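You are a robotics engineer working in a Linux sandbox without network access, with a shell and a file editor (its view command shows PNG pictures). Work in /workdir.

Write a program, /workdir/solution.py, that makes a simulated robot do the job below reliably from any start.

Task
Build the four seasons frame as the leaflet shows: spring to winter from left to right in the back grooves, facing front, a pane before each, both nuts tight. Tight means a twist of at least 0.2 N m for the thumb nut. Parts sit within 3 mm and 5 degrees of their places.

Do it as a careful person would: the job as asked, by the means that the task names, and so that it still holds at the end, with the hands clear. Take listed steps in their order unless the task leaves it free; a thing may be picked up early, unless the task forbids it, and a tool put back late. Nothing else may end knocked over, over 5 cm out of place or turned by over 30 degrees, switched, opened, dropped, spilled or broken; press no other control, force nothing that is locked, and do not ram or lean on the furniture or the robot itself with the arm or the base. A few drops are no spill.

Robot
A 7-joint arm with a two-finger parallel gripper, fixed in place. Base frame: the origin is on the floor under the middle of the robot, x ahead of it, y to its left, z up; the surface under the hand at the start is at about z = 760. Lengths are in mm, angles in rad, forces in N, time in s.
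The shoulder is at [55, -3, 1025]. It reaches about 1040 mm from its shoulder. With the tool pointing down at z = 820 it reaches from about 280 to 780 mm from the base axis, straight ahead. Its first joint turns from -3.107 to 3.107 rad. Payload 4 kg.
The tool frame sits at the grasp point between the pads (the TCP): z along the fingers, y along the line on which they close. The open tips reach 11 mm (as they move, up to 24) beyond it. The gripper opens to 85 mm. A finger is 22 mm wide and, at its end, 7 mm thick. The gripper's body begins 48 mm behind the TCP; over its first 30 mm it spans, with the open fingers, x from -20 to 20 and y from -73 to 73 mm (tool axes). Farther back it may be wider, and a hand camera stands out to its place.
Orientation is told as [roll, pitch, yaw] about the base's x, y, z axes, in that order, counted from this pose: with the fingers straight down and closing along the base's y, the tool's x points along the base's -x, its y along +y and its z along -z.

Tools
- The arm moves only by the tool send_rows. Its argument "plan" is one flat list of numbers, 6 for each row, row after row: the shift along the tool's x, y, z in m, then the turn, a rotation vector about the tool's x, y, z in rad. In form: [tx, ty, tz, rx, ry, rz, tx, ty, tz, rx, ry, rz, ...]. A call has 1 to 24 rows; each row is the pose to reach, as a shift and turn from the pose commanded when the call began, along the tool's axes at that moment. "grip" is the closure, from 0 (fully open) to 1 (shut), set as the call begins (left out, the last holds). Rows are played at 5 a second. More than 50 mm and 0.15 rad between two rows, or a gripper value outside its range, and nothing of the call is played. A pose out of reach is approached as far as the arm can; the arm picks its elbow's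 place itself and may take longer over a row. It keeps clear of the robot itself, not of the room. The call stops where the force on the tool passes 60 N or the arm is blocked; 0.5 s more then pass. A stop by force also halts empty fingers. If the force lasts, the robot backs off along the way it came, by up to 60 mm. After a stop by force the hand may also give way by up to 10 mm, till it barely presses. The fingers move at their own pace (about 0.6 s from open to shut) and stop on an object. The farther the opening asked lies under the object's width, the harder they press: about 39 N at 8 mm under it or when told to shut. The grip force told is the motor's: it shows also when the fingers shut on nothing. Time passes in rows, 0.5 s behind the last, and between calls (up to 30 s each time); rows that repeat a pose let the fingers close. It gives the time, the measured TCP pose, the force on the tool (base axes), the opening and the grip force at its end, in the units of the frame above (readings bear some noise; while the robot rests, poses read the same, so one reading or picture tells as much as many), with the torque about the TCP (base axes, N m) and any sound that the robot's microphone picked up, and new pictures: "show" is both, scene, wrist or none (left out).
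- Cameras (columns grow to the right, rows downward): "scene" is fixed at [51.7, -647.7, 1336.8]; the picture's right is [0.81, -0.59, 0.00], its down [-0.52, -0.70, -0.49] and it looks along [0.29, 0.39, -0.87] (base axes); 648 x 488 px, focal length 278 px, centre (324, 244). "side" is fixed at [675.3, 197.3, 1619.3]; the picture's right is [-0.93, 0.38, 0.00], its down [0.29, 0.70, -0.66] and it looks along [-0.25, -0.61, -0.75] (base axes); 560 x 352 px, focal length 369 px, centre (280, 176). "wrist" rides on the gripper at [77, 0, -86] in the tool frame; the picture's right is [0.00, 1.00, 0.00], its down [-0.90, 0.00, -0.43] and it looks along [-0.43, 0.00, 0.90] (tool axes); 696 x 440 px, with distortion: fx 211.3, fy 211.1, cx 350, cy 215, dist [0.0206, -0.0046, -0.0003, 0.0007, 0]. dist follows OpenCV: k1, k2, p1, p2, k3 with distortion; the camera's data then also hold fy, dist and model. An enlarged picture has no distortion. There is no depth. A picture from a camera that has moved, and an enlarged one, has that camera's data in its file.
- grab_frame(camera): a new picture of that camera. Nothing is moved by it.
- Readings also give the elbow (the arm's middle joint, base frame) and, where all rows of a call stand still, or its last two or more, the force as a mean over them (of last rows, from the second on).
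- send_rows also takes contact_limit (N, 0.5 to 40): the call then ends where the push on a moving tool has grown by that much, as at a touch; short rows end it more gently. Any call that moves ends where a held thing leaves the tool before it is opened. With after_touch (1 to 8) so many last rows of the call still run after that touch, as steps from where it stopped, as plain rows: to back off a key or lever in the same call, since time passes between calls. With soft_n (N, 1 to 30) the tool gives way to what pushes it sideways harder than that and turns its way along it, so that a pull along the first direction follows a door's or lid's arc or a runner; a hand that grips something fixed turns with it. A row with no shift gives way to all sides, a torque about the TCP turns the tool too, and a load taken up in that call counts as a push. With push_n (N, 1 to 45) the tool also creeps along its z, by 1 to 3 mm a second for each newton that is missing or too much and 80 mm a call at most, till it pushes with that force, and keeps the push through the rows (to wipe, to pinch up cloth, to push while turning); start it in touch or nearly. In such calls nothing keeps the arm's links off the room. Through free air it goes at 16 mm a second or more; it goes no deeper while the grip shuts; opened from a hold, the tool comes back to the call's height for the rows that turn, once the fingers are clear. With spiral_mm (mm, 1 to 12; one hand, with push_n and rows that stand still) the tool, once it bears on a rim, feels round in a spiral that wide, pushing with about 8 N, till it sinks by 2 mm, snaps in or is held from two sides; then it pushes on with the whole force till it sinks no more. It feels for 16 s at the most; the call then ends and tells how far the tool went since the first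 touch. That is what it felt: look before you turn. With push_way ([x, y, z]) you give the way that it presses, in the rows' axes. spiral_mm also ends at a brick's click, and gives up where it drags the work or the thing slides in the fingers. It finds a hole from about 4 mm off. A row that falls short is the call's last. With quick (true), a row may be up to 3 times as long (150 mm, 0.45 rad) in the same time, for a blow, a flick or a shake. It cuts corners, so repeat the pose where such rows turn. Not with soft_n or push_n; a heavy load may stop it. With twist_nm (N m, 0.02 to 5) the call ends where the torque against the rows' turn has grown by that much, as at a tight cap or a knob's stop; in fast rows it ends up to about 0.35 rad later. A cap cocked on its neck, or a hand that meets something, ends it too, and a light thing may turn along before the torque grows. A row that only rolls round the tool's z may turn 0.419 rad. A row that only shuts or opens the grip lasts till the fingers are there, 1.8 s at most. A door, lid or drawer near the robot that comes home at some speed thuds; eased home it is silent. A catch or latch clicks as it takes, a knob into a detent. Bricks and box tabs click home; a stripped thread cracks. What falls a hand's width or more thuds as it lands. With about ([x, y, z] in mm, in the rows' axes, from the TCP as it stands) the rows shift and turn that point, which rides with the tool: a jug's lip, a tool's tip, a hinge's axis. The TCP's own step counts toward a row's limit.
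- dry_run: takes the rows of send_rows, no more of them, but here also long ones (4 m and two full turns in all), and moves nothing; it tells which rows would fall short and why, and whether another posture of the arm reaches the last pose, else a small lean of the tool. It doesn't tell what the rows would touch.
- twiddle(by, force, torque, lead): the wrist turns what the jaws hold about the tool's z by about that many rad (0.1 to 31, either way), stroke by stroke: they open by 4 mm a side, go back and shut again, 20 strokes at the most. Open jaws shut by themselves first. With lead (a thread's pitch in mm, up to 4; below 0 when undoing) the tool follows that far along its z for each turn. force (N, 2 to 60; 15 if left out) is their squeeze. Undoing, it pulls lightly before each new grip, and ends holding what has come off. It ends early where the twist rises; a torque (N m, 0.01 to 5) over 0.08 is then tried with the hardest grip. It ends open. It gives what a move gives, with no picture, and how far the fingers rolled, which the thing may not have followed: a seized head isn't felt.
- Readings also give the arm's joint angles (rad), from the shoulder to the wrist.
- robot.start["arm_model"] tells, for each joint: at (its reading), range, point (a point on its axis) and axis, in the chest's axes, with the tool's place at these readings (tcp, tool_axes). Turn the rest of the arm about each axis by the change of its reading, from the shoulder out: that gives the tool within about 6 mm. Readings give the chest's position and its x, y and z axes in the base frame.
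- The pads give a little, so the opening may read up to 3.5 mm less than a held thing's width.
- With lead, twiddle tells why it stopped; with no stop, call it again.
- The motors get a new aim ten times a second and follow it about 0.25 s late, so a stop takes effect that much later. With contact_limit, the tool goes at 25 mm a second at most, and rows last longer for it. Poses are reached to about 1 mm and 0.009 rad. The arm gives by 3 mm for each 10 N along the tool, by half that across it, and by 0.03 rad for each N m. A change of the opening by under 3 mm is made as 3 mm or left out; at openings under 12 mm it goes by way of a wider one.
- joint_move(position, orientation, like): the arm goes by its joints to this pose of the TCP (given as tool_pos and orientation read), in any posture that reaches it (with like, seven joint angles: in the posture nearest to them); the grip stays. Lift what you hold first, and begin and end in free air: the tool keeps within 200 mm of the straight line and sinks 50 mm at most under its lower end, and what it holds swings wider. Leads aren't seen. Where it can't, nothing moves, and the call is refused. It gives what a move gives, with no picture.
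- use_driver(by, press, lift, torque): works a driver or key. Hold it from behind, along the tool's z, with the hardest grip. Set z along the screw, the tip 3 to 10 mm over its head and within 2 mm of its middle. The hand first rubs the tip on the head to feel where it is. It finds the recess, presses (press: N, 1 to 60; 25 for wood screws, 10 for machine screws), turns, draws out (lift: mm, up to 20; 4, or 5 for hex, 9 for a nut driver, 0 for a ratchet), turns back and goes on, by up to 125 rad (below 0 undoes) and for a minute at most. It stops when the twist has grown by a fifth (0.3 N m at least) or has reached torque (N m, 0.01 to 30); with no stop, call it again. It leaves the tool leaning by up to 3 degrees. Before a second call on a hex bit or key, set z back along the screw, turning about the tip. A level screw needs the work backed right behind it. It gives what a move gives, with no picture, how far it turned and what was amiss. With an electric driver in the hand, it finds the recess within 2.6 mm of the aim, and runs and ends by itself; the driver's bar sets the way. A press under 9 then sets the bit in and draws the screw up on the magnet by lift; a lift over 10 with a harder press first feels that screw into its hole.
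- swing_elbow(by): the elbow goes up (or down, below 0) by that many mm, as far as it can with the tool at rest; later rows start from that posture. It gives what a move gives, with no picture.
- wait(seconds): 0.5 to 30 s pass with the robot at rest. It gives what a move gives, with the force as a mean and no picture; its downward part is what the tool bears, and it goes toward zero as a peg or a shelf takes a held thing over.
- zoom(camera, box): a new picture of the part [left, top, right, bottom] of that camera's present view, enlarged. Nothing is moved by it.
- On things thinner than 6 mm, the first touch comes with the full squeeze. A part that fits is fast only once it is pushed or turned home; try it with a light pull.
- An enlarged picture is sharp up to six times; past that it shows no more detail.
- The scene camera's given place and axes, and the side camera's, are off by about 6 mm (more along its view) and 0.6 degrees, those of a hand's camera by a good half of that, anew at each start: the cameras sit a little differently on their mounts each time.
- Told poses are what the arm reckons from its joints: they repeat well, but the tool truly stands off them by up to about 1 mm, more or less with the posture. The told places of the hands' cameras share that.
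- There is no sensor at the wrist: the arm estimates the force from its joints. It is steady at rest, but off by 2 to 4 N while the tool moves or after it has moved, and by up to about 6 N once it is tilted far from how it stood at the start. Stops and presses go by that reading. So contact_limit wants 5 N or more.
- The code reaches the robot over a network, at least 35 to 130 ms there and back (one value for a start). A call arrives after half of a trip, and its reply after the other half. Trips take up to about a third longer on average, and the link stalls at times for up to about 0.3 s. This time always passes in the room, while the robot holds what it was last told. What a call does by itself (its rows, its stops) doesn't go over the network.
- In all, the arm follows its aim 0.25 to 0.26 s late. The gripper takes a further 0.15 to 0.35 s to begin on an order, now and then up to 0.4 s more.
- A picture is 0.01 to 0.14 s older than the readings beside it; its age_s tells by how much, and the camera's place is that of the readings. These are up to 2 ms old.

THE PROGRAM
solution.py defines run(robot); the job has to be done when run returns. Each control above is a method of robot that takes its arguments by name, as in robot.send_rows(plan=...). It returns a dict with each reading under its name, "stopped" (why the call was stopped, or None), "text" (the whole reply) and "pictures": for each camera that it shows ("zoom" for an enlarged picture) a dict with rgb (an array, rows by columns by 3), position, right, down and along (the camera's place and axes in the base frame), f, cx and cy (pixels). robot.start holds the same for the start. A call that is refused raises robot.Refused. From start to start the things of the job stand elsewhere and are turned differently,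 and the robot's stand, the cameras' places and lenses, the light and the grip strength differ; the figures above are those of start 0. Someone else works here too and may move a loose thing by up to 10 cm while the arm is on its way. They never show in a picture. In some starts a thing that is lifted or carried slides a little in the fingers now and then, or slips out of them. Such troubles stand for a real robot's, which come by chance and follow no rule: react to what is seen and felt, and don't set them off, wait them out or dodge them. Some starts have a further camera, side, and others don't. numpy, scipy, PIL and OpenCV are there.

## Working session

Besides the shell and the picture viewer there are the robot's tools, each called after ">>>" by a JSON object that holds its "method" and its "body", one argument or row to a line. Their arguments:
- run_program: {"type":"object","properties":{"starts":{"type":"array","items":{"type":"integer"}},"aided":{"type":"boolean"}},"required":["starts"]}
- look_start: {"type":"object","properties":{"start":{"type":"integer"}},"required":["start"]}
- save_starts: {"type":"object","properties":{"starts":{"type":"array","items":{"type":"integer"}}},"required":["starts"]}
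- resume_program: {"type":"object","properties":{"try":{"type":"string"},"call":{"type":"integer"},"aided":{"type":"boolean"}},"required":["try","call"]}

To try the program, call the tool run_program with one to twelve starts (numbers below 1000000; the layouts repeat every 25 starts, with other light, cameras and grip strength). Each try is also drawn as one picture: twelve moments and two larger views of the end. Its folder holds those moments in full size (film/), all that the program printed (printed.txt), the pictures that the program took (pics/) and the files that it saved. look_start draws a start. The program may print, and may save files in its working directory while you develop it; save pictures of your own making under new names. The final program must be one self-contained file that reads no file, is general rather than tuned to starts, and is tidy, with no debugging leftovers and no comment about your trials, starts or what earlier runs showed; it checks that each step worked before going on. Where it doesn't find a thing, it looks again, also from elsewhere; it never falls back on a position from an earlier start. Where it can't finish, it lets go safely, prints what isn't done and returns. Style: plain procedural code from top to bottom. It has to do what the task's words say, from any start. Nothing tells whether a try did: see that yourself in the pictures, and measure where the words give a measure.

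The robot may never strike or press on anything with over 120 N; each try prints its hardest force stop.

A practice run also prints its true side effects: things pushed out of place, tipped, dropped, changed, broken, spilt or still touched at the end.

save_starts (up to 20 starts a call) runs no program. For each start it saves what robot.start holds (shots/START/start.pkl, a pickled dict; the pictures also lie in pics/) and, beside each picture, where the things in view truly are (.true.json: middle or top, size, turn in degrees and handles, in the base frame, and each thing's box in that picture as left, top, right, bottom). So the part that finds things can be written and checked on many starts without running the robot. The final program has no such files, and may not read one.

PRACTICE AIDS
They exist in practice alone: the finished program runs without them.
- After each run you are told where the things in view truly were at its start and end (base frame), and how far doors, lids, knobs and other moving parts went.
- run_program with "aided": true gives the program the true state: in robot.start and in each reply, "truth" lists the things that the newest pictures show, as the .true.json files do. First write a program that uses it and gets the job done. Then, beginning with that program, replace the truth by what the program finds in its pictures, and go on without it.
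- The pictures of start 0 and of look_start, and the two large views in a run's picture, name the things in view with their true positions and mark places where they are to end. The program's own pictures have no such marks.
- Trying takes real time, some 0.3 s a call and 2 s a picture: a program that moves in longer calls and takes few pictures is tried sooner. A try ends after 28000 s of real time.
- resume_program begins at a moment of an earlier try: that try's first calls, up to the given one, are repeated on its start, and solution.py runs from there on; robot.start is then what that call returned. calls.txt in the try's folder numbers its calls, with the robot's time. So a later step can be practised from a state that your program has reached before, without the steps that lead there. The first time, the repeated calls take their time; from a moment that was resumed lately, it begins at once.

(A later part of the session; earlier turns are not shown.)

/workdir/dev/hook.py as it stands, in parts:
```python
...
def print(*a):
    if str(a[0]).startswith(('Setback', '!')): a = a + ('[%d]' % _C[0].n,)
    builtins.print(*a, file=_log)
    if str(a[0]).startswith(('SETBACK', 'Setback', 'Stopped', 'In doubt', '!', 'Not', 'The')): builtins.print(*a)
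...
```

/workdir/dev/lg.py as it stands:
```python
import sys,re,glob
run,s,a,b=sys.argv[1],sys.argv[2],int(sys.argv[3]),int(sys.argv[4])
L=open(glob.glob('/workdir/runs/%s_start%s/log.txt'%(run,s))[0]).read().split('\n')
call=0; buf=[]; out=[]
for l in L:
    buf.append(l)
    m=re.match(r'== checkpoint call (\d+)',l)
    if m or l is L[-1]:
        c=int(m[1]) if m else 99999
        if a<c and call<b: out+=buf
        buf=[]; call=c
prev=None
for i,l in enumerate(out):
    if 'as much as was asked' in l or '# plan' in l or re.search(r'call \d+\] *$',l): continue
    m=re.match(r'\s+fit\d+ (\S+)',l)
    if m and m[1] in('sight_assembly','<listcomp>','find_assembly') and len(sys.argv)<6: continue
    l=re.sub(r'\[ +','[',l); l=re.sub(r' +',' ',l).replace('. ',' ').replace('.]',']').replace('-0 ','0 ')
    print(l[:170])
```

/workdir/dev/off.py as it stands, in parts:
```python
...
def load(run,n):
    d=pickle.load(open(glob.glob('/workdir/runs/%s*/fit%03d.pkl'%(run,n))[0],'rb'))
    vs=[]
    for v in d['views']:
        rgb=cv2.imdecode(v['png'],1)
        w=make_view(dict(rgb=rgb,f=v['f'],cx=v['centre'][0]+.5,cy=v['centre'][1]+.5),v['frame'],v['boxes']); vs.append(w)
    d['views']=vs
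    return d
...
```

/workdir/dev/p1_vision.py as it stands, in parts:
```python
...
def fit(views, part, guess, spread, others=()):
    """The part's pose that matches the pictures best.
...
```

```bash
cd /workdir; python3 dev/lg.py 022 208 194 262 | grep -v 'sight_loose\|# 0\.' | cut -c1-190 | head -40; sed -n '214,222p' runs/022_start208/calls.txt | cut -c1-250
```

```text
 fit053 sight_stored q=0.73 n=31 [508.6 -97 767.8] yaw -130.0 lean 0.2 d [-0.1 0 -0.2 0.2 0 0 ]
 gripped t=310 [0 -0.2 86.5 -179.8 0.1 0.3] F [-2.3, 1.5, 0.2] w 2.7
! drop 7 pane 0.0 [194]
Setback: a pane slipped out of the fingers [196]
== checkpoint call 199 t 319.1 bbbbbbblssssss
 # found pane ('clear pane', array([0.3, -0.2, 0 ]), -130.0, 5)
 gripped t=350 [5.1 0.4 86.1 179.4 0.3 -7 ] F [1.1, 0.5, 2.6] w 2.7
Setback: the arm did not reach its pose [219]
Setback while letting go: the arm did not reach its pose [220]
Setback while letting go: the arm did not reach its pose [222]
Setback while letting go: the arm did not reach its pose [223]
 [373 s, call 224] heard: thud, thud
Setback while letting go: the arm did not reach its pose [225]
== checkpoint call 225 t 374.1 bbbbbbblssssss
 [380 s, call 226] heard: thud, thud, thud, thud
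 # found pane ('winter picture', array([-0.3, -0.7, 0.1]), -128.0, 0)
 gripped t=430 [0.5 -0.1 86.1 -180 0 0 ] F [-0.5, 0.0, 1.9] w 2.7
Setback: a pane is not in the fingers as it was [260]
 # touch 7.88
 fit078 measure_held q=0.41 n=60 [0.2 0.1 78.2] yaw 0.4 lean 179.9 d [-0.2 -0.1 0 -0.1 0.1 -0.4]
 # truth ('winter picture', array([-0.4, 0.8, -8 ]), 50.0, 0)
Setback while letting go: the plate board is not where it was [268]
 down t=466 [-0.2 0 8 0 0 0 ] F [-0.3, 1.0, -0.1] w 2.7
== checkpoint call 276 t 469.3 bbbbbbblssssss
214 349.6 s send_rows
215 350.9 s send_rows
216 356.3 s send_rows
217 358.4 s send_rows
218 358.4 s zoom
219 359.5 s send_rows
220 363.2 s send_rows
221 366.8 s send_rows
222 368.0 s send_rows
```

View /workdir/runs/022_start208/film.png

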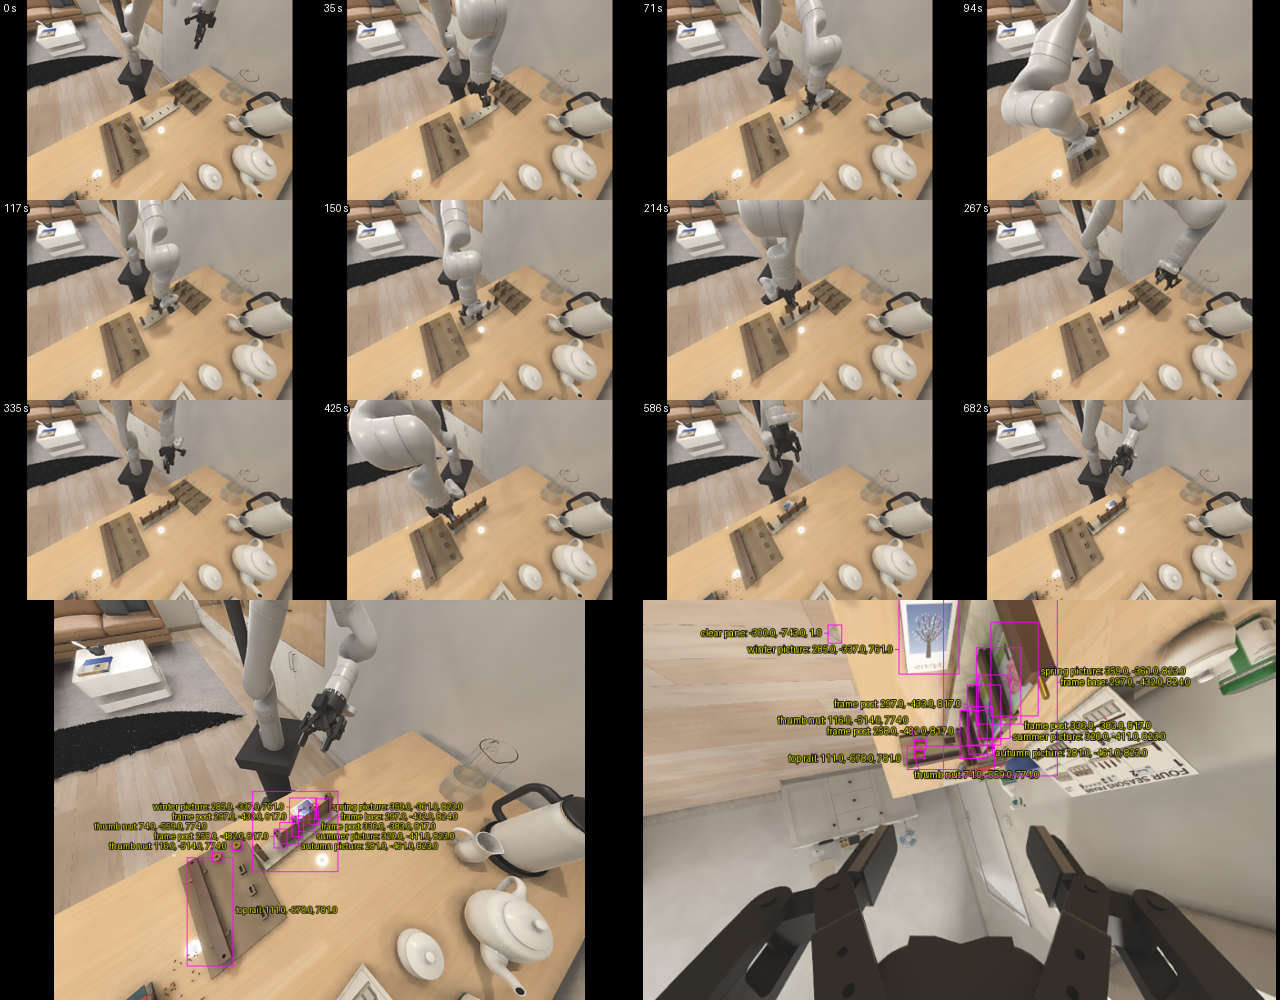

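```bash
cd /workdir; grep -n 'call 21[0-9]\|call 22[0-6]' runs/022_start208/log.txt | cut -c1-250; awk '/checkpoint call 199/,/checkpoint call 225/' runs/022_start208/log.txt | cut -c1-200 | tail -18; ls runs/022_start208 | grep -v '^fit\|^state'; ls runs/022_start208/pics | tail -5
```

```text
160:  [373 s, call 224] heard: thud, thud
162:== checkpoint call 225 t 374.1 bbbbbbblssssss
163:  [380 s, call 226] heard: thud, thud, thud, thud
  # 0.59 [506. -97. 815.]
  # 0.54 [505. -98. 826.]
  # 0.5 [507. -97. 806.]
  # 0.47 [ 506. -102.  813.]
  fit057 sight_loose q=0.64 n=175 [ 502.6 -100.9  855.4] yaw 50.0 lean 175.0 d [-0.9  0.4  2.3  0.9 -0.9  0.6]
  fit058 sight_loose q=0.42 n=191 [ 501.4 -101.3  863.2] yaw 50.0 lean 174.6 d [-1.2 -0.   5.5  0.2 -0.6  0.6]
  fit059 sight_loose q=0.64 n=175 [509.2 -95.2 769.8] yaw 50.1 lean 5.4 d [-0.6  0.6  6.9  0.4  0.1  0.1]
  fit060 sight_loose q=0.60 n=175 [ 502.6 -100.9  855.4] yaw -129.9 lean 174.6 d [-2.4 -0.1  0.3 -2.8  0.   0.1]
  fit061 sight_loose q=0.64 n=175 [ 502.6 -100.9  855.4] yaw 50.0 lean 175.0 d [-0.  0.  0.  0. -0.  0.]
  # found pane ('clear pane', array([ 0.3, -0.2, -0. ]), -130.0, 5)
  gripped t=350 [  5.1   0.4  86.1 179.4   0.3  -7. ] F [1.1, 0.5, 2.6] w 2.7
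Setback: the arm did not reach its pose [219]
Setback while letting go: the arm did not reach its pose [220]
Setback while letting go: the arm did not reach its pose [222]
Setback while letting go: the arm did not reach its pose [223]
  [373 s, call 224] heard: thud, thud
Setback while letting go: the arm did not reach its pose [225]
== checkpoint call 225 t 374.1 bbbbbbblssssss
calls.txt
film
film.png
log.txt
pics
printed.txt
solution.py
411_zoom.png
413_zoom.json
413_zoom.png
417_zoom.json
417_zoom.png
```

```bash
cd /workdir
for a in "110 60 200" "110 380 560" "220 45 290"; do echo "=== $a"; python3 dev/lg.py 022 $a | grep -v 'sight_loose\|# 0\.\|sight_stored\|dipped\|slid\|aligned\|measure_held' | cut -c1-140; done
```

```text
=== 110 60 200
 gripped t=75 [-0.3 0.2 94.3 179.9 -0.2 0.1] F [-0.6, -0.4, 1.0] w 14.0
 # touch 0.28
 # truth ('frame post', array([-0.2, -0.2, 0 ]), -135.0, 0)
 upright t=94 [9.6 3.4 -5.9 0 -0.2 0 ] F [1.1, -2.3, -1.5] w 14.0
 home t=97 [0 0.2 -13.9 0.1 0.1 0 ] F [-0.4, 0.4, 0.8] w 14.0
 fit023 looks_seated q=0.79 n=34 [435.4 -399.2 765.3] yaw -45.0 lean 0.2 d [-0.1 0 -0.7 0.1 -0.1 0 ]
 # seated [-0.072 0.015 -0.706 0.002 -0.003 -0.001] ('frame post', array([-0.5, -0.1, 0 ]), -135.0, 0) 
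== checkpoint call 67 t 99.0 bbssssssssssss
 gripped t=108 [-3.3 -0.2 94.5 -179.7 -0.3 -3.2] F [-0.4, -0.8, 1.1] w 14.0
 [112 s, call 74] heard: thud
 [112 s, call 74] stopped in row 7: the held thing left the tool; the commanded pose is now the measured one
Setback: a post slipped out of the fingers [74]
== checkpoint call 77 t 114.6 bblsssssssssss
 # found post ('frame post', array([-0.1, -1.2, -0.7]), 52.0, 92)
 # regrasp 24 tool z [0.51 0.06 -0.86] rest [[0.0, 0.0, 1.0], [-80.0, -85.0, -20.0]] [-0.75 0.43 -0.5 ]
 gripped t=147 [49.8 0.6 53.4 90.8 -90.6 -52.1] F [-0.6, -1.5, 0.0] w 23.9
 # touch -0.51
 # truth ('frame post', array([-0.5, -1.5, -0.4]), -165.0, 2)
 down t=165 [0.2 0 -0.2 -0.2 0.1 0.2] F [-1.1, 0.0, 1.8] w 23.9
== checkpoint call 108 t 169.0 bblsssssssssss
 # found post ('frame post', array([-0.4, -1 , 0.3]), -165.0, 0)
 gripped t=188 [-0.4 0 94.1 -179.9 0.2 -0.1] F [-0.3, -0.2, 0.0] w 14.0
 # touch -1.11
 # truth ('frame post', array([-0.4, -0.4, -0.5]), -135.0, 0)
 upright t=206 [9.2 3.7 -5.2 0.1 -0.5 0.1] F [1.3, -1.9, -0.5] w 14.0
 home t=208 [0.2 0.3 -14.2 0.1 -0.3 0.1] F [-0.5, -0.8, 0.8] w 14.0
 fit044 looks_seated q=0.78 n=34 [390.9 -444 765 ] yaw -45.0 lean 0.2 d [-0.2 0.2 -1 0.1 -0.2 0 ]
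 # seated [-0.192 0.234 -1.041 0.001 -0.004 0 ] ('frame post', array([-0.8, -0.4, 0 ]), -135.0, 0) 
== checkpoint call 135 t 210.7 bbbsssssssssss
 fit045 read_seasons q=0.58 n=322 [636.2 -185.1 767.7] yaw -136.6 lean 0.1 d [0.7 -1.1 -0.3 0 0.1 -0.1]
 # season gaps [[0.64, 0.04, 0.8, 0.52], [0.41, 0.54, 1.07, 0.03], [0.02, 0.68, 0.81, 0.45], [0.8, 0.82, 0.04, 1.06]]
 gripped t=224 [-0.3 -0.3 86.2 -179.8 0 -0.2] F [0.5, 0.3, -0.5] w 2.8
! drop 3 picture 1.0 [145]
Setback: a picture slipped out of the fingers [147]
== checkpoint call 150 t 233.6 bbblssssssssss
 # likeness [0.18 0.04 0.01 0.94]
 # found picture ('summer picture', array([0.6, -0.6, 0.3]), -135.0, 2)
Setback: the fingers did not get round a picture [177]
== checkpoint call 180 t 287.0 bbblssssssssss
 # likeness [0.93 0 0 0.09]
 # found picture ('summer picture', array([0.8, 0.9, -0.3]), -161.0, 90)
 # regrasp 56.0 tool z [-0.01 0.01 -1 ] rest [[0.0, 0.0, 1.0], [-247.8, -111.0, -12.0]] [0.03 1 0 ]
 gripped t=321 [71.9 -0.6 18.6 69.2 -69.3 -69.2] F [-0.2, 0.0, 3.3] w 56.4
 # touch -1.17
 # truth ('summer picture', array([-0.2, -0.7, 0 ]), -137.0, 1)
 upright t=345 [28.7 2.1 -4.9 0.4 -0.2 0.1] F [-2.1, -5.2, 2.4] w 55.9
 home t=347 [-0.1 0.2 -16.5 0.2 0.2 0.2] F [-3.3, -1.3, 5.5] w 55.9
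== checkpoint call 216 t 351.6 bbblssssssssss
=== 110 380 560
 gripped t=587 [-0.3 -0.1 86.1 180 0 -0.2] F [0.4, -0.4, 0.0] w 2.8
 # touch 0.55
 # truth ('clear pane', array([0.1, -0.3, -0.5]), -135.0, 0)
 upright t=606 [-28.4 -0.1 -6.5 -0.1 0.3 -0.2] F [0.3, -1.2, 0.3] w 2.8
 home t=609 [-0.6 -0.2 25.7 -0.1 0.2 -0.2] F [0.8, -1.7, -0.8] w 2.8
 fit108 looks_seated q=0.81 n=30 [454.6 -373.5 779.4] yaw -135.4 lean 0.3 d [0 -0.3 -0.6 0.2 0.2 -0.3]
 # seated [-0.004 -0.35 -0.589 0.004 0.003 -0.005] ('clear pane', array([0 , -1.1, 0 ]), -135.0, 0) 
== checkpoint call 385 t 611.7 bbbbbbbbbbssss
 gripped t=621 [6.1 0.1 86.7 -179.7 0 9.4] F [0.0, -0.2, 0.6] w 2.8
 [624 s, call 392] heard: thud
 [624 s, call 392] stopped in row 6: the held thing left the tool; the commanded pose is now the measured one
Setback: a pane slipped out of the fingers [392]
== checkpoint call 395 t 627.1 bbbbbbbbbblsss
 # found pane ('clear pane', array([0.6, -0.8, 0.6]), -132.0, 90)
 # regrasp 56.0 tool z [-0.04 0.71 -0.71] rest [[0.0, 0.0, 1.0], [-247.9, -111.0, -12.0]] [0.02 0.71 -0.71]
 gripped t=662 [50.7 0.2 58.2 -100.9 -100.8 41.9] F [0.5, -1.2, 1.3] w 55.9
 [672 s, call 413] stopped in row 13: the held thing left the tool; the commanded pose is now the measured one
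Setback: a pane slipped out of the fingers [413]
 [673 s, call 414] heard: thud
== checkpoint call 416 t 675.4 bbbbbbbbbblsss
 # found pane ('clear pane', array([22.3, -41 , 2.4]), -135.0, 0)
 # regrasp 3 tool z [-0.48 0.18 -0.86] rest [[0.0, 0.0, 1.0], [-248.0, -111.1, -12.0]] [-0.87 0.02 -0.5 ]
Setback: the fingers did not get round a pane [468]
== checkpoint call 471 t 771.4 bbbbbbbbbblsss
 # untwist [-2.503, 0.099, -1.248, 2.1, -0.223, 0.644, 0.71]
 # untwist [-1.899, -0.227, -1.187, 2.175, -0.319, 0.632, 0.152]
Setback: a pane was not found [553]
== checkpoint call 556 t 914.8 bbbbbbbbbblsss
 # untwist [-1.466, -0.119, -0.923, 2.183, -0.028, 0.593, -0.171]
Setback: a pane was not found [636]
== checkpoint call 639 t 1050.1 bbbbbbbbbblsss
=== 220 45 290
 gripped t=78 [-0.1 0 94.2 180 0.1 0.3] F [1.0, 0.6, 0.0] w 14.0
! drop 1 post 1.0 [50]
 [84 s, call 51] heard: thud
Setback: a post slipped out of the fingers [52]
== checkpoint call 55 t 88.3 blssssssssssss
 # found post ('frame post', array([0.2, 0 , 0 ]), -135.0, 0)
 # regrasp 24 tool z [0.71 0 -0.71] rest [[-1.0, 0.0, -0.0], [58.0, -100.0, -13.0]] [-0.71 0 -0.71]
 gripped t=121 [25.8 0.6 0.2 35.1 -35.4 -84.9] F [-1.3, -0.7, -1.5] w 24.0
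 # untwist [0.079, 1.194, 0.993, 0.976, -0.133, 1.466, -1.775]
 # touch -1.01
 # truth ('frame post', array([-0.2, -0.6, 0.3]), 138.0, 90)
 down t=144 [0.1 0.4 0 0.1 0.1 -0.1] F [3.7, 1.0, 1.7] w 24.0
== checkpoint call 87 t 147.5 blssssssssssss
 # found post ('frame post', array([0.1, 0.1, -1 ]), -16.0, 90)
 # regrasp 24 tool z [0.5 0 -0.87] rest [[0.0, 0.0, 1.0], [-80.0, -85.0, -20.0]] [-0.75 0.43 -0.5 ]
 gripped t=172 [75.4 0 65.8 90.7 -90.7 -52.5] F [-0.9, -0.1, 0.5] w 24.0
 # touch -0.62
 # truth ('frame post', array([0.5, -1 , -0.1]), 15.0, 180)
 down t=191 [0.8 0 0 0.1 -0.1 0.3] F [4.1, -1.0, 1.6] w 24.0
== checkpoint call 112 t 194.9 blssssssssssss
 # found post ('frame post', array([0.5, -0.5, 4.5]), 15.0, 180)
 gripped t=214 [-0.4 -0.1 94.7 180 0.1 0.2] F [0.3, 0.7, 0.3] w 14.0
 # touch 4.48
 # truth ('frame post', array([0.8, -0.5, -0.5]), 45.0, 180)
 upright t=234 [9.9 2.5 0.1 -0.1 -0.4 0.1] F [2.0, 0.4, 7.7] w 14.0
 # touch -0.1
 # truth ('frame post', array([0.7, -0.3, 0 ]), 45.0, 179)
 upright t=251 [-8.4 4.4 0 -0.1 0 0.2] F [-1.9, 5.0, 9.4] w 14.0
 # touch -0.14
 # truth ('frame post', array([-0.1, -0.8, -0.3]), 45.0, 178)
 upright t=269 [10.7 3.5 -0.2 -0.2 -0.3 -0.1] F [1.1, 1.5, 7.2] w 14.0
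 # touch 0.24
 # truth ('frame post', array([0.6, -0.8, 0.2]), 45.0, 178)
 upright t=288 [-8.3 3.6 0 0 0 0.1] F [0.6, 4.3, 8.7] w 14.0
Setback: a post did not go into its mortise [177]
 # touch 0.2
 # truth ('frame post', array([0.7, -0.3, -0.4]), -45.0, 178)
 down t=306 [0.3 0.9 0.5 0.2 -0.1 0 ] F [2.1, 1.3, 0.4] w 14.0
== checkpoint call 192 t 309.1 blssssssssssss
 # found post None
 gripped t=329 [0.3 -0.3 93.9 -179.9 -0.3 0.2] F [0.7, 1.0, 0.9] w 14.0
 [335 s, call 203] heard: thud
 [335 s, call 203] stopped in row 19: the held thing left the tool; the commanded pose is now the measured one
Setback: a post slipped out of the fingers [203]
== checkpoint call 206 t 338.6 blssssssssssss
 # found post ('frame post', array([0.5, -0.5, 0 ]), 27.0, 180)
 # regrasp 14 tool z [0.22 0.67 -0.71] rest [[-1.0, -0.0, -0.0], [58.0, -100.0, -8.0]] [-0.71 0 -0.71]
 gripped t=372 [25.2 -0.2 -4.6 -0.4 -45 0.1] F [-0.8, -1.0, -0.1] w 14.0
 # touch 0.23
 # truth ('frame post', array([0.3, 0.6, -0.5]), -45.0, 90)
 down t=392 [0.1 -0.3 -0.7 -0.1 0.1 0.1] F [4.6, 0.5, 0.2] w 14.0
== checkpoint call 237 t 395.9 blssssssssssss
 # found post ('frame post', array([0 , 0 , -0.3]), -45.0, 90)
 # regrasp 14 tool z [0.5 0 -0.87] rest [[0.0, 0.0, 1.0], [-80.0, -85.0, -20.0]] [-0.87 0 -0.5 ]
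Setback: the fingers did not get round a post [246]
== checkpoint call 249 t 423.4 blssssssssssss
 # untwist [-1.785, 0.199, -1.148, 2.032, 0.295, 0.6, -0.169]
 # found post ('frame post', array([0 , -0.1, -1.4]), -42.0, 90)
 # regrasp 14 tool z [0.5 0.02 -0.87] rest [[0.0, 0.0, 1.0], [-80.0, -85.0, -20.0]] [-0.87 0 -0.5 ]
 gripped t=466 [-30.9 0.1 39.3 155.9 -0.2 90 ] F [-0.4, 0.3, -1.0] w 14.0
 # touch -0.37
 # truth ('frame post', array([-1.3, -0.4, -0.6]), -45.0, 0)
 down t=485 [-0.1 -0.1 0.1 0 -0.1 -0.1] F [4.7, -0.7, 0.0] w 14.0
== checkpoint call 282 t 489.0 blssssssssssss
Stopped: gave up on a post
Not done: post, post, picture, picture, picture, picture, pane, pane, pane, pane, rail, nut, nut
ALL DONE
```

```bash
cd /workdir
for a in "204 215 400" "109 140 330"; do echo "=== $a"; python3 dev/lg.py 022 $a | grep -v 'sight_loose\|# 0\.\|sight_stored\|dipped\|slid\|aligned\|measure_held' | cut -c1-140; done; python3 dev/lg.py 022 110 151 179 | grep sight_loose | tail -1
```

```text
=== 204 215 400
 gripped t=320 [-0.6 0.4 86.1 -179.8 0.4 0.2] F [0.5, -0.5, -0.4] w 2.9
! drop 8 pane 0.9 [217]
Setback: a pane slipped out of the fingers [219]
== checkpoint call 222 t 329.8 bbbbbbbblsssss
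 # found pane ('clear pane', array([-4.1, 4.3, 0.5]), -134.0, 0)
 # drag [[0.0, 0.3, -1.0], [-35.3, -0.1, 112.2]] [0 100 0]
 pressed t=378 [-0.1 0.1 0.3 -0.1 0.2 -0.1] F [1.0, -1.2, 2.3] w 0.0
 dragged t=384 [94.1 -7.1 31.6 0 0.1 -0.1] F [-1.2, -0.3, -0.4] w 0.0
== checkpoint call 251 t 383.7 bbbbbbbblsssss
 # found pane ('clear pane', array([-1.9, 0 , 0 ]), -135.0, 0)
 # drag [[-0.0, -0.3, -1.0], [-33.6, -7.2, 112.5]] [-50 -87 0]
 pressed t=412 [0.3 -0.1 0.5 -0.1 0.2 0.1] F [0.2, -1.3, 3.1] w 0.0
 dragged t=419 [-84.7 -42.9 29.1 -0.2 0.1 0.1] F [0.0, -1.5, -1.2] w 0.0
== checkpoint call 268 t 418.6 bbbbbbbblsssss
 # untwist [-2.421, 0.112, -0.967, 2.059, -0.222, 0.653, 0.709]
 # untwist [-1.656, -0.061, -0.915, 2.159, 0.059, 0.588, -0.23]
 # found pane ('clear pane', array([13.7, -4.7, -13.7]), -135.0, 0)
 # drag [[-0.2, -0.3, -1.0], [-20.3, -8.9, 111.4]] [50 -87 0]
 pressed t=474 [0.9 0 -0.8 0.2 0.2 0.1] F [0.2, -0.4, 3.4] w 0.0
 dragged t=481 [-45.2 87.7 15.5 0.2 0 0.1] F [-0.1, -1.0, 0.2] w 0.0
== checkpoint call 301 t 480.6 bbbbbbbblsssss
 # found pane ('summer picture', array([-4.7, 16.4, 6.8]), -135.0, 0)
 # regrasp 56.0 tool z [-0.01 -0.13 -0.99] rest [[0.0, 0.0, 1.0], [-50.0, -100.0, -20.0]] [-0.61 0.35 -0.71]
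Setback: the fingers did not get round a pane [316]
== checkpoint call 319 t 510.9 bbbbbbbblsssss
 # untwist [-1.906, -0.087, -1.122, 2.154, -0.028, 0.59, -0.134]
 # found pane ('frame base', array([14.5, 0.5, 15.6]), -135.0, 0)
 # drag [[-0.1, 0.3, -1.0], [-17.8, -3.2, 112.4]] [50 87 0]
 pressed t=564 [-0.4 0.7 0.6 0.1 0.2 0 ] F [0.1, -1.3, 2.5] w 0.0
 dragged t=570 [48.6 85.3 17.7 0.1 0.1 0 ] F [0.4, -1.1, 0.5] w 0.0
== checkpoint call 350 t 570.1 bbbbbbbblsssss
 # found pane ('frame post', array([9.7, 1.5, -6.6]), -137.0, 0)
 # drag [[0.0, 0.3, -1.0], [-32.6, 0.4, 112.4]] [-50 87 0]
 pressed t=598 [0.5 0.3 0.5 0.1 0 0.1] F [-0.4, -1.3, 3.9] w 0.0
 dragged t=605 [80.3 -52.9 27.3 0.1 -0.1 0.1] F [0.4, -2.7, -0.7] w 0.0
== checkpoint call 367 t 604.6 bbbbbbbblsssss
 # found pane ('clear pane', array([10.5, 5.5, 8.3]), -136.0, 0)
 # drag [[-0.0, -0.3, -1.0], [-18.6, -7.0, 106.7]] [0 -100 0]
 pressed t=651 [-1.1 0 -4.9 -0.3 0.2 -0.2] F [0.1, -1.5, 3.0] w 0.0
 dragged t=657 [-95 15.1 26.2 -0.3 0.1 -0.2] F [0.9, -0.7, -0.1] w 0.0
== checkpoint call 396 t 657.0 bbbbbbbblsssss
Stopped: gave up on a pane
Not done: pane, pane, pane, rail, nut, nut
ALL DONE

=== 109 140 330
 gripped t=214 [-0.1 -0.3 86.3 -179.9 0 0 ] F [-0.9, 0.9, 1.3] w 2.8
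! drop 5 picture 1.0 [144]
Setback: a picture slipped out of the fingers [146]
== checkpoint call 149 t 223.1 bbbbblssssssss
 # untwist [-1.768, 0.206, -1.03, 2.005, 0.271, 0.6, -0.141]
 # likeness [0 0 0 0.19]
 # found picture ('clear pane', array([-0.5, -6.7, -6.9]), -129.0, 0)
 # regrasp 56.0 tool z [-0.01 0.16 -0.99] rest [[0.0, 0.0, 1.0], [-217.6, -102.9, -12.0]] [0 0 -1]
 gripped t=309 [0.2 0.2 79.7 127.2 127.4 0 ] F [-1.2, 0.2, 1.9] w 56.1
 # touch -6.63
 # truth ('clear pane', array([-1 , -7.3, -0.8]), -129.0, 9)
 upright t=329 [28 1.3 -5.1 -0.1 -0.1 -0.1] F [-0.1, -0.2, -0.5] w 56.1
 home t=331 [0.2 -0.2 -16 -0.2 -0.1 -0.1] F [-0.1, -0.8, 1.3] w 56.1
== checkpoint call 209 t 334.2 bbbbblssssssss
 # untwist [-1.477, 0.154, -0.963, 2.133, 0.112, 0.726, 0.178]
 # untwist [-0.998, 0.127, -0.988, 2.152, 0.236, 0.738, -0.417]
 # likeness [0.13 0 0 0.03]
 # found picture ('clear pane', array([0.1, -0.5, -0.2]), -129.0, 67)
 # regrasp 56.0 tool z [0.07 -0.59 -0.8 ] rest [[0.0, 0.0, -1.0], [-217.5, -103.0, 74.0]] [0.06 -0.5 -0.87]
 gripped t=384 [-7.1 0.2 6 -23.5 23.3 -87.7] F [2.6, -1.0, 4.1] w 56.1
 # untwist [-0.777, 1.239, -0.951, 1.054, 0.529, 1.738, 2.436]
 [387 s, call 237] out of reach, approached as far as the arm can: row 6 (row 6: joint 6 at its end (1 is at the shoulder); short by 5.0 mm 
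The arm keeps its posture: it found no way there; nothing moved
 # touch 0.14
 # truth ('clear pane', array([-0.3, 0.5, 0 ]), 52.0, 1)
 upright t=411 [28.6 -3.7 -5.5 -0.4 -0.4 -0.1] F [-1.5, -0.2, 2.4] w 56.1
 home t=414 [-0.1 -0.4 -15.8 -0.1 -0.1 -0.2] F [1.4, -1.0, 3.0] w 56.1
== checkpoint call 257 t 417.1 bbbbblssssssss
 # likeness [0.03 0.02 0.17 0.13]
 # found picture ('clear pane', array([0.2, 0.3, 0 ]), 51.0, 3)
 gripped t=433 [-0.3 2.5 86.3 177.3 0.2 0.2] F [0.7, -2.2, 1.5] w 2.8
 # touch 0.28
 # truth ('clear pane', array([-0.2, 0.2, -0.2]), -135.0, 0)
 upright t=458 [-28.1 0.5 -7.1 -0.2 -0.1 0.1] F [-0.5, -0.2, 1.0] w 2.8
 home t=462 [0.5 0.1 0 -0.2 -0.1 0.1] F [-0.2, 0.9, 7.5] w 2.8
 fit084 looks_seated q=0.83 n=33 [470.2 -300.7 778.5] yaw -135.3 lean 0.3 d [0 0.3 -1.5 -0.2 0.1 -0.2]
 # seated [-0.003 0.253 -1.505 -0.004 0.002 -0.004] ('clear pane', array([0.3, 0.3, 0 ]), -135.0, 0) 0.0
== checkpoint call 286 t 465.0 bbbbblssssssss
 # likeness [0 0.04 0.03 0 ]
 # found picture ('spring picture', array([-0.2, -0.5, -0.6]), 132.0, 90)
 # regrasp 56.0 tool z [0 0 -1] rest [[0.0, 0.0, 1.0], [50.0, -100.0, -20.0]] [-0.97 0.26 0 ]
 gripped t=498 [-71.7 0.7 18.3 -69.3 69.2 -69.5] F [-1.0, -0.9, 4.0] w 56.1
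 # touch -0.24
 # truth ('spring picture', array([0.4, 1.2, 0 ]), -60.0, 180)
 down t=521 [-0.1 0.2 -0.3 -0.1 0 0.1] F [-0.9, 1.4, 1.4] w 56.1
== checkpoint call 317 t 524.9 bbbbblssssssss
 # untwist [-2.262, 1.335, -0.988, 1.548, -0.38, 1.412, 2.14]
 # likeness [0 0.08 0 0.85]
 # found picture ('spring picture', array([0.2, -0.2, 0 ]), -60.0, 180)
 # drag [[0.0, 0.0, -1.0], [51.2, -100.7, 90.3]] [30 0 0]
 pressed t=549 [0.3 -0.2 1 -0.2 0.2 -0.1] F [0.5, -0.4, 5.8] w 0.0
 dragged t=551 [1.1 29.6 2.4 -0.2 0.1 -0.1] F [-1.3, -0.5, 3.0] w 0.0
== checkpoint call 329 t 551.3 bbbbblssssssss
 [554 s, call 330] heard: thud
 # likeness [0.97 0 0 0 ]
 # found picture ('spring picture', array([0.3, 0.5, 0.2]), -62.0, 90)
 # regrasp 56.0 tool z [0 0 -1] rest [[0.0, 0.0, 1.0], [50.0, -100.0, -20.0]] [-0.97 0.26 0 ]
 gripped t=580 [-72.3 -0.3 18.1 69.2 69.2 69.3] F [-0.2, -0.6, 3.4] w 56.4
 # touch -0.19
 # truth ('spring picture', array([0.2, -1.5, -0.2]), -60.0, 1)
 down t=598 [0.1 0.6 0.2 0.2 -0.2 0 ] F [-0.9, -0.9, 0.7] w 56.1
== checkpoint call 360 t 602.1 bbbbblssssssss
 fit063 sight_loose q=0.61 n=218 [437.9 -402.1 953.7] yaw 44.8 lean 178.0 d [0 0 0 0 0 -0]
```

```bash
cd /workdir
python3 - <<'EOF'
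import glob,re
for d in sorted(glob.glob('runs/02[12]_*')+glob.glob('runs/019*')):
    L=open(d+'/log.txt').read().split('\n'); tg=None; drop=False; n=0; out=[]
    calls={int(l.split()[0]):float(l.split()[1]) for l in open(d+'/calls.txt') if l.split() and l.split()[0].isdigit()}
    stage=''
    for i,l in enumerate(L):
        m=re.match(r'\s+gripped t=(\d+).* w ([\d.]+)',l)
        if m: tg=int(m[1]); w=m[2]; drop=False; n+=1; stage='carry'
        if l.startswith('! drop'): drop=True
        m=re.match(r'\s+(# touch|aligned|dipped|slid|upright|home|down)',l)
        if m: stage=m[1]
        m=re.search(r'a (\w+) slipped out of the fingers \[(\d+)\]',l)
        if m and not drop:
            row=[re.search(r'row (\d+)',x)[1] for x in L[i-3:i] if 'left the tool' in x]
            out.append('%s(w%s) grasp#%d +%.0fs row%s %s'%(m[1],w,n,calls.get(int(m[2]),0)-tg,row,stage))
    touches=[float(l.split()[2]) for l in L if l.startswith('  # touch')]
    print(d[5:],'grasps',n,'slides',sum(t>2 for t in touches),out)
EOF
```

```text
019_start105 grasps 20 slides 0 []
019_start111 grasps 15 slides 0 []
021_start105 grasps 17 slides 0 []
021_start109 grasps 27 slides 1 ["picture(w2.8) grasp#4 +5s row['7'] carry", 'picture(w56.1) grasp#13 +12s row[] carry', 'pane(w56.1) grasp#20 +66s row[] carry']
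021_start110 grasps 17 slides 0 []
021_start111 grasps 29 slides 0 []
021_start114 grasps 2 slides 0 []
021_start204 grasps 16 slides 0 ["pane(w2.9) grasp#8 +4s row['8'] carry"]
021_start208 grasps 22 slides 0 []
021_start217 grasps 2 slides 0 ["post(w14.0) grasp#1 +5s row['10'] carry"]
021_start218 grasps 19 slides 0 ["post(w14.0) grasp#4 +3s row['5'] carry", "picture(w2.8) grasp#8 +2s row['4'] carry", 'picture(w56.0) grasp#9 +31s row[] carry', "rail(w28.0) grasp#18 +1s row['3'] carry"]
021_start220 grasps 15 slides 0 ["picture(w2.8) grasp#9 +5s row['9'] carry"]
021_start221 grasps 16 slides 0 []
021_start223 grasps 22 slides 0 ["pane(w2.9) grasp#11 +2s row['4'] carry", "nut(w25.7) grasp#19 +4s row['12'] carry"]
022_start105 grasps 18 slides 0 ["pane(w56.0) grasp#17 +4s row['10'] carry"]
022_start109 grasps 12 slides 0 []
022_start110 grasps 16 slides 0 ["post(w14.0) grasp#3 +4s row['7'] carry", "pane(w2.8) grasp#15 +3s row['6'] carry", "pane(w55.9) grasp#16 +10s row['13'] carry"]
022_start111 grasps 16 slides 0 []
022_start114 grasps 15 slides 0 []
022_start204 grasps 9 slides 0 []
022_start208 grasps 12 slides 1 []
022_start217 grasps 17 slides 0 ["nut(w25.6) grasp#16 +3s row['7'] carry"]
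022_start218 grasps 13 slides 0 ["picture(w2.8) grasp#6 +3s row['8'] carry"]
022_start220 grasps 8 slides 1 ["post(w14.0) grasp#6 +6s row['19'] carry"]
022_start223 grasps 6 slides 0 []
022_start225 grasps 22 slides 0 ["picture(w3.2) grasp#7 +33s row['15'] # touch", "pane(w2.8) grasp#14 +4s row['9'] carry"]
```

```bash
cd /workdir
python3 - <<'EOF'
import glob,re
import numpy as np
rows=[]
for d in sorted(glob.glob('runs/02[12]_*')):
    L=open(d+'/log.txt').read().split('\n'); last=None
    for l in L:
        m=re.match(r'\s+fit(\d+) sight_loose q=([\d.]+) n=(\d+)',l)
        if m: last=m
        m=re.match(r"\s+# found (\w+) \('([\w ]+)', array\(\[(.*)\]\)",l)
        if m:
            e=np.linalg.norm([float(x) for x in m[3].split(',')])
            ok=e<3 and m[1] in m[2]
            rows.append((ok,m[1],float(last[2]),int(last[3]),d[5:].replace('_start',':')+':'+last[1],round(e)))
for k in ('post','picture','pane','rail'):
    q=sorted(r[2] for r in rows if r[0] and r[1]==k)
    print(k,'good',len(q),q[:8],'median',q[len(q)//2])
    seen=set()
    print('   bad',[(r[2],r[3],r[4],r[5]) for r in rows if not r[0] and r[1]==k][:26])
EOF
python3 -c "
import pickle;d=pickle.load(open('/workdir/shots/0/start.pkl','rb'));print(d['arm_model']['range'])"; cat dev/p1b_search.py
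```

```text
post good 20 [0.44, 0.44, 0.44, 0.46, 0.46, 0.48, 0.51, 0.54] median 0.59
   bad [(0.46, 192, '022:220:040', 5)]
picture good 81 [0.41, 0.43, 0.43, 0.43, 0.43, 0.43, 0.44, 0.45] median 0.6
   bad [(0.55, 115, '021:220:090', 24), (0.38, 197, '022:109:065', 10), (0.62, 206, '022:109:077', 1), (0.73, 165, '022:109:081', 0)]
pane good 50 [0.49, 0.54, 0.54, 0.55, 0.56, 0.56, 0.56, 0.56] median 0.62
   bad [(0.64, 187, '021:204:175', 1), (0.58, 208, '021:204:191', 1), (0.67, 178, '021:204:207', 1), (0.69, 168, '021:204:223', 1), (0.71, 183, '021:204:237', 1), (0.72, 165, '021:204:251', 1), (0.7, 174, '021:204:267', 1), (0.62, 174, '021:204:283', 1), (0.47, 199, '021:218:125', 0), (0.52, 170, '021:218:128', 0), (0.49, 175, '021:220:181', 1), (0.35, 174, '022:110:148', 47), (0.48, 127, '022:110:354', 67), (0.69, 113, '022:204:071', 6), (0.7, 104, '022:204:095', 20), (0.39, 153, '022:204:103', 18), (0.68, 115, '022:204:118', 21), (0.36, 149, '022:204:126', 12), (0.5, 108, '022:204:142', 14), (0.53, 238, '022:208:077', 1), (0.61, 173, '022:208:107', 1), (0.59, 189, '022:208:115', 1), (0.47, 205, '022:208:123', 1), (0.65, 142, '022:208:131', 1)]
rail good 14 [0.39, 0.4, 0.43, 0.44, 0.44, 0.45, 0.46, 0.47] median 0.47
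   bad [(0.43, 286, '021:111:154', 4)]
[[-3.05433, 3.05433], [-2.19911, 2.19911], [-3.05433, 3.05433], [0.03491, 2.53073], [-3.05433, 3.05433], [-2.04204, 2.04204], [-3.05433, 3.05433]]


# ---------------------------------------------------------------- searching pictures for a part in any pose

def line_maps(view, lines, width):
    """For each of twelve directions, a map of how near each pixel is to a line that runs that way."""
    canvas = np.full((12, *view["rgb"].shape[:2]), 255, np.uint8)
    for start, end in lines:
        turn = np.arctan2(*(end - start)[::-1]) * 12 / np.pi
        for index in range(int(np.ceil(turn - 0.8)), int(np.floor(turn + 0.8)) + 1):
            cv2.line(canvas[index % 12], *(tuple(np.rint(p).astype(int).tolist()) for p in (start, end)), 0)
    maps = np.exp(-0.5 * (np.array([cv2.distanceTransform(c, cv2.DIST_L2, 3) for c in canvas]).clip(0, 50) / width) ** 2)
    maps[:, [0, -1]] = maps[:, :, [0, -1]] = 0
    return maps


def on_lines(maps, lines):
    """The share of each line, given by its end pixels, that the maps show."""
    along = lines[..., 1, :] - lines[..., 0, :]
    index = np.rint(np.arctan2(along[..., 1], along[..., 0]) * 12 / np.pi).astype(int) % 12
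    pixels = lines[..., :1, :] + np.linspace(0.06, 0.94, 8)[:, None] * along[..., None, :]
    pixels = np.clip(np.rint(pixels).astype(int), 0, np.array(maps.shape[:0:-1]) - 1)
    return maps[index[..., None], pixels[..., 1], pixels[..., 0]].mean(-1)


def strange_lines(view, boxes):
    """The straight edges in a view that none of the known boxes accounts for."""
    lines = []
    for channel, gain in zip(view["features"].transpose(2, 0, 1), (110, 250, 250)):
        grey = np.clip(128 + gain * (channel - np.median(channel)), 0, 255).astype(np.uint8)
        found = cv2.createLineSegmentDetector().detect(grey)[0]
        lines += [] if found is None else list(found.reshape(-1, 2, 2))
    lines = np.array([line for line in lines if np.linalg.norm(line[1] - line[0]) > 10]).reshape(-1, 2, 2)
    edges = np.concatenate([apply(frame, box_edges(*limits.ravel())) for frame, limits in boxes])
    steps = np.linspace(edges[:, 0], edges[:, 1], 7, axis=1)
    pieces = np.stack([steps[:, :-1], steps[:, 1:]], axis=2).reshape(-1, 2, 3)
    known = project(view, pieces[in_sight(view, pieces.mean(1), boxes, -100)])
    return lines[on_lines(line_maps(view, known, 2.0), lines) < 0.7]


def sight_rays(view, pixels):
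    return np.concatenate([(pixels - view["centre"]) / view["f"], np.ones_like(pixels[..., :1])], -1) @ view["frame"][:3, :3].T


def lines_in_space(views, lines, maps):
    """The clearest straight edges above the table that several views agree on."""
    found = []
    for first, second in permutations(range(len(views)), 2):
        eye, other_eye = views[first]["frame"][:3, 3], views[second]["frame"][:3, 3]
        rays = sight_rays(views[first], lines[first])
        normals = np.cross(*sight_rays(views[second], lines[second]).transpose(1, 0, 2))
        depth = (normals @ (other_eye - eye)) / (rays @ normals.T + 1e-12)
        ends = (eye + depth[..., None] * rays[:, :, None]).transpose(0, 2, 1, 3).reshape(-1, 2, 3)
        length = np.linalg.norm(ends[:, 1] - ends[:, 0], axis=1)
        found.append(ends[(np.abs(ends[..., 2] - TABLE_Z - 70).max(1) < 78) & (length > 22) & (length < RAIL_LENGTH)])
    ends = np.concatenate(found)
    shown = np.mean([on_lines(m, project(v, ends)) for v, m in zip(views, maps)], axis=0)
    ends = ends[np.argsort(-shown ** 3 * np.minimum(np.linalg.norm(ends[:, 1] - ends[:, 0], axis=1), 80))[:1500]]
    chosen = []
    for line in ends:
        if len(chosen) < 50 and not any(min(np.abs(line - c).max(), np.abs(line[::-1] - c).max()) < 5 for c in chosen):
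            chosen.append(line)
    return chosen


def boxes_along(line, half):
    """Poses of a box with these half sizes that have one of its long edges on the line."""
    length = np.linalg.norm(line[1] - line[0])
    way = (line[1] - line[0]) / length
    first = Rotation.align_vectors([way], [(0, 0, 1)])[0].as_matrix()
    turns = first @ rot(np.outer(np.radians(np.arange(0, 360, 5)), (0, 0, 1)))
    frames = []
    for axis in np.flatnonzero((half > 20) & (2 * half > length - 6)):
        order = np.roll([0, 1, 2], 2 - axis)
        spare = max(half[axis] - length / 2, 0) + 2
        for slide, side in product(np.linspace(-spare, spare, 2 + int(spare / 2)), (-1, 1)):
            batch = np.tile(np.eye(4), (len(turns), 1, 1))
            batch[:, :3, order] = turns
            batch[:, :3, 3] = line.mean(0) + turns @ (half[order[0]], side * half[order[1]], slide)
            frames.append(batch)
    return np.concatenate(frames) if frames else np.zeros((0, 4, 4))


def search_views(views, part, boxes):
    """Likely poses of a part that may lie or lean anywhere among the known boxes, the likeliest first."""
    lines = [strange_lines(view, boxes) for view in views]
    maps = [line_maps(view, found, 1.8) for view, found in zip(views, lines)]
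    limits = part["bulk"]
    half = np.ptp(limits, axis=1) / 2
    edges = np.array(box_edges(*np.outer(half, (-1, 1)).ravel()))
    weights = np.linalg.norm(edges[:, 1] - edges[:, 0], axis=1).clip(0, 80)
    edges, weights = edges[weights > 9], weights[weights > 9]
    grid = bulk_points(part) - limits.mean(1)
    guesses = []
    for line in lines_in_space(views, lines, maps):
        frames = boxes_along(line, half)
        ends = carried(frames, edges.reshape(-1, 3)).reshape(len(frames), len(edges), 2, 3)
        score = sum(on_lines(m, project(v, ends)) @ weights for v, m in zip(views, maps)) / weights.sum() / len(views)
        best = np.argsort(-score)[:12]
        gaps = box_gaps(carried(frames[best], grid), boxes).min(1)
        guesses += list(zip(score[best] - 0.03 * np.maximum(np.abs(gaps) - 3, 0), frames[best]))
    chosen = []
    for score, frame in sorted(guesses, key=lambda g: -g[0]):
        points = apply(frame, edges[:, 0])
        if len(chosen) < 4 and score > 0.3 and all(cdist(points, other).min(1).max() > 7 for _, other in chosen):
            chosen.append((frame @ pose(-limits.mean(1)), points))
            debug(round(score, 2), frame[:3, 3].round())
    return [frame for frame, _ in chosen]
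```

```bash
cd /workdir; python3 - <<'EOF'
import cv2,numpy as np,glob
def row(run,n):
    return np.hstack([cv2.imread('runs/%s/fit%03d_%d.jpg'%(run,n,i)) for i in range(3)])
im=np.vstack([row('022_start204',71),row('022_start109',65),row('022_start220',40)])
cv2.imwrite('/tmp/a.png',cv2.resize(im,None,fx=.75,fy=.75,interpolation=cv2.INTER_AREA))
EOF
python3 dev/lg.py 022 220 56 112 all | grep 'fit\|# 0\.' | cut -c1-120 | tail -28
```

```text
 fit021 sight_assembly q=0.62 n=375 [505.9 -328.5 779.5] yaw -135.1 lean 0.0 d [-0.3 0.2 -0.5 0 0 -0.1]
 fit022 sight_assembly q=0.53 n=198 [315.8 -521.1 768.2] yaw -131.6 lean 0.1 d [-0.8 -0.6 0.2 -0.1 0 -0.2]
 fit023 sight_assembly q=0.53 n=365 [709.9 -148.6 767.4] yaw -134.9 lean 0.1 d [1.2 4.9 -0.6 0 0.1 0 ]
 # 0.49 [521 -350 824]
 # 0.47 [532 -341 824]
 # 0.46 [521 -343 825]
 # 0.46 [521 -349 826]
 fit024 sight_loose q=0.51 n=263 [520.3 -342.8 767.5] yaw 135.2 lean 0.4 d [6.4 -4 1.5 -0.3 -0.7 5.2]
 fit025 sight_loose q=0.51 n=306 [519.8 -343.5 881.3] yaw 135.2 lean 179.5 d [5.1 3.5 0.7 -0.3 0.6 -5.2]
 fit026 sight_loose q=0.28 n=265 [523.7 -341.9 767.9] yaw 130.4 lean 1.4 d [4.9 6.9 1.8 -1.2 -0.4 0.4]
 fit027 sight_loose q=0.50 n=327 [519.8 -343.5 881.4] yaw 135.2 lean 179.5 d [5.2 -10.5 0.6 -0.3 0.6 -5.2]
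 fit028 sight_loose q=0.54 n=268 [520.4 -342.8 771.1] yaw -44.8 lean 0.5 d [-1.1 -1.5 4.3 -0.5 0.9 0.2]
 fit029 sight_loose q=0.51 n=306 [519.8 -343.5 881.3] yaw -44.8 lean 179.5 d [0.6 0.6 1.5 -0.5 -0.9 -0.2]
 fit030 sight_loose q=0.33 n=276 [522.2 -349.4 768.8] yaw -166.8 lean 0.5 d [-0.3 0.3 1.1 -0.7 -0.1 8.2]
 fit031 sight_loose q=0.29 n=336 [521.6 -350.1 882.4] yaw -166.8 lean 179.5 d [-0.7 -1.6 1.2 -0.7 0.1 -8.2]
 fit032 sight_loose q=0.51 n=306 [519.8 -343.5 881.3] yaw 135.2 lean 179.5 d [0 0 0 0 0 -0]
 fit033 measure_held q=0.29 n=193 [26.8 0 0.8] yaw -90.1 lean 44.9 d [0 0.1 -0.3 -0.1 -0.3 0.1]
 fit034 sight_loose q=0.54 n=417 [395.5 -298.2 766.8] yaw -45.2 lean 90.0 d [0.4 -0.2 1.2 -0.2 0 -0.2]
 fit035 sight_loose q=0.51 n=420 [476.9 -217.2 766.7] yaw -45.2 lean 90.0 d [0.4 -0.2 -0.1 -0.2 0 0.3]
 fit036 sight_loose q=0.54 n=418 [395.5 -298.2 766.8] yaw -45.2 lean 90.0 d [0 0 0 0 0 -0]
 fit037 measure_held q=0.47 n=206 [75.9 0.6 66.3] yaw -89.7 lean 119.1 d [-0.6 0.2 0 -0.8 0.3 0 ]
```

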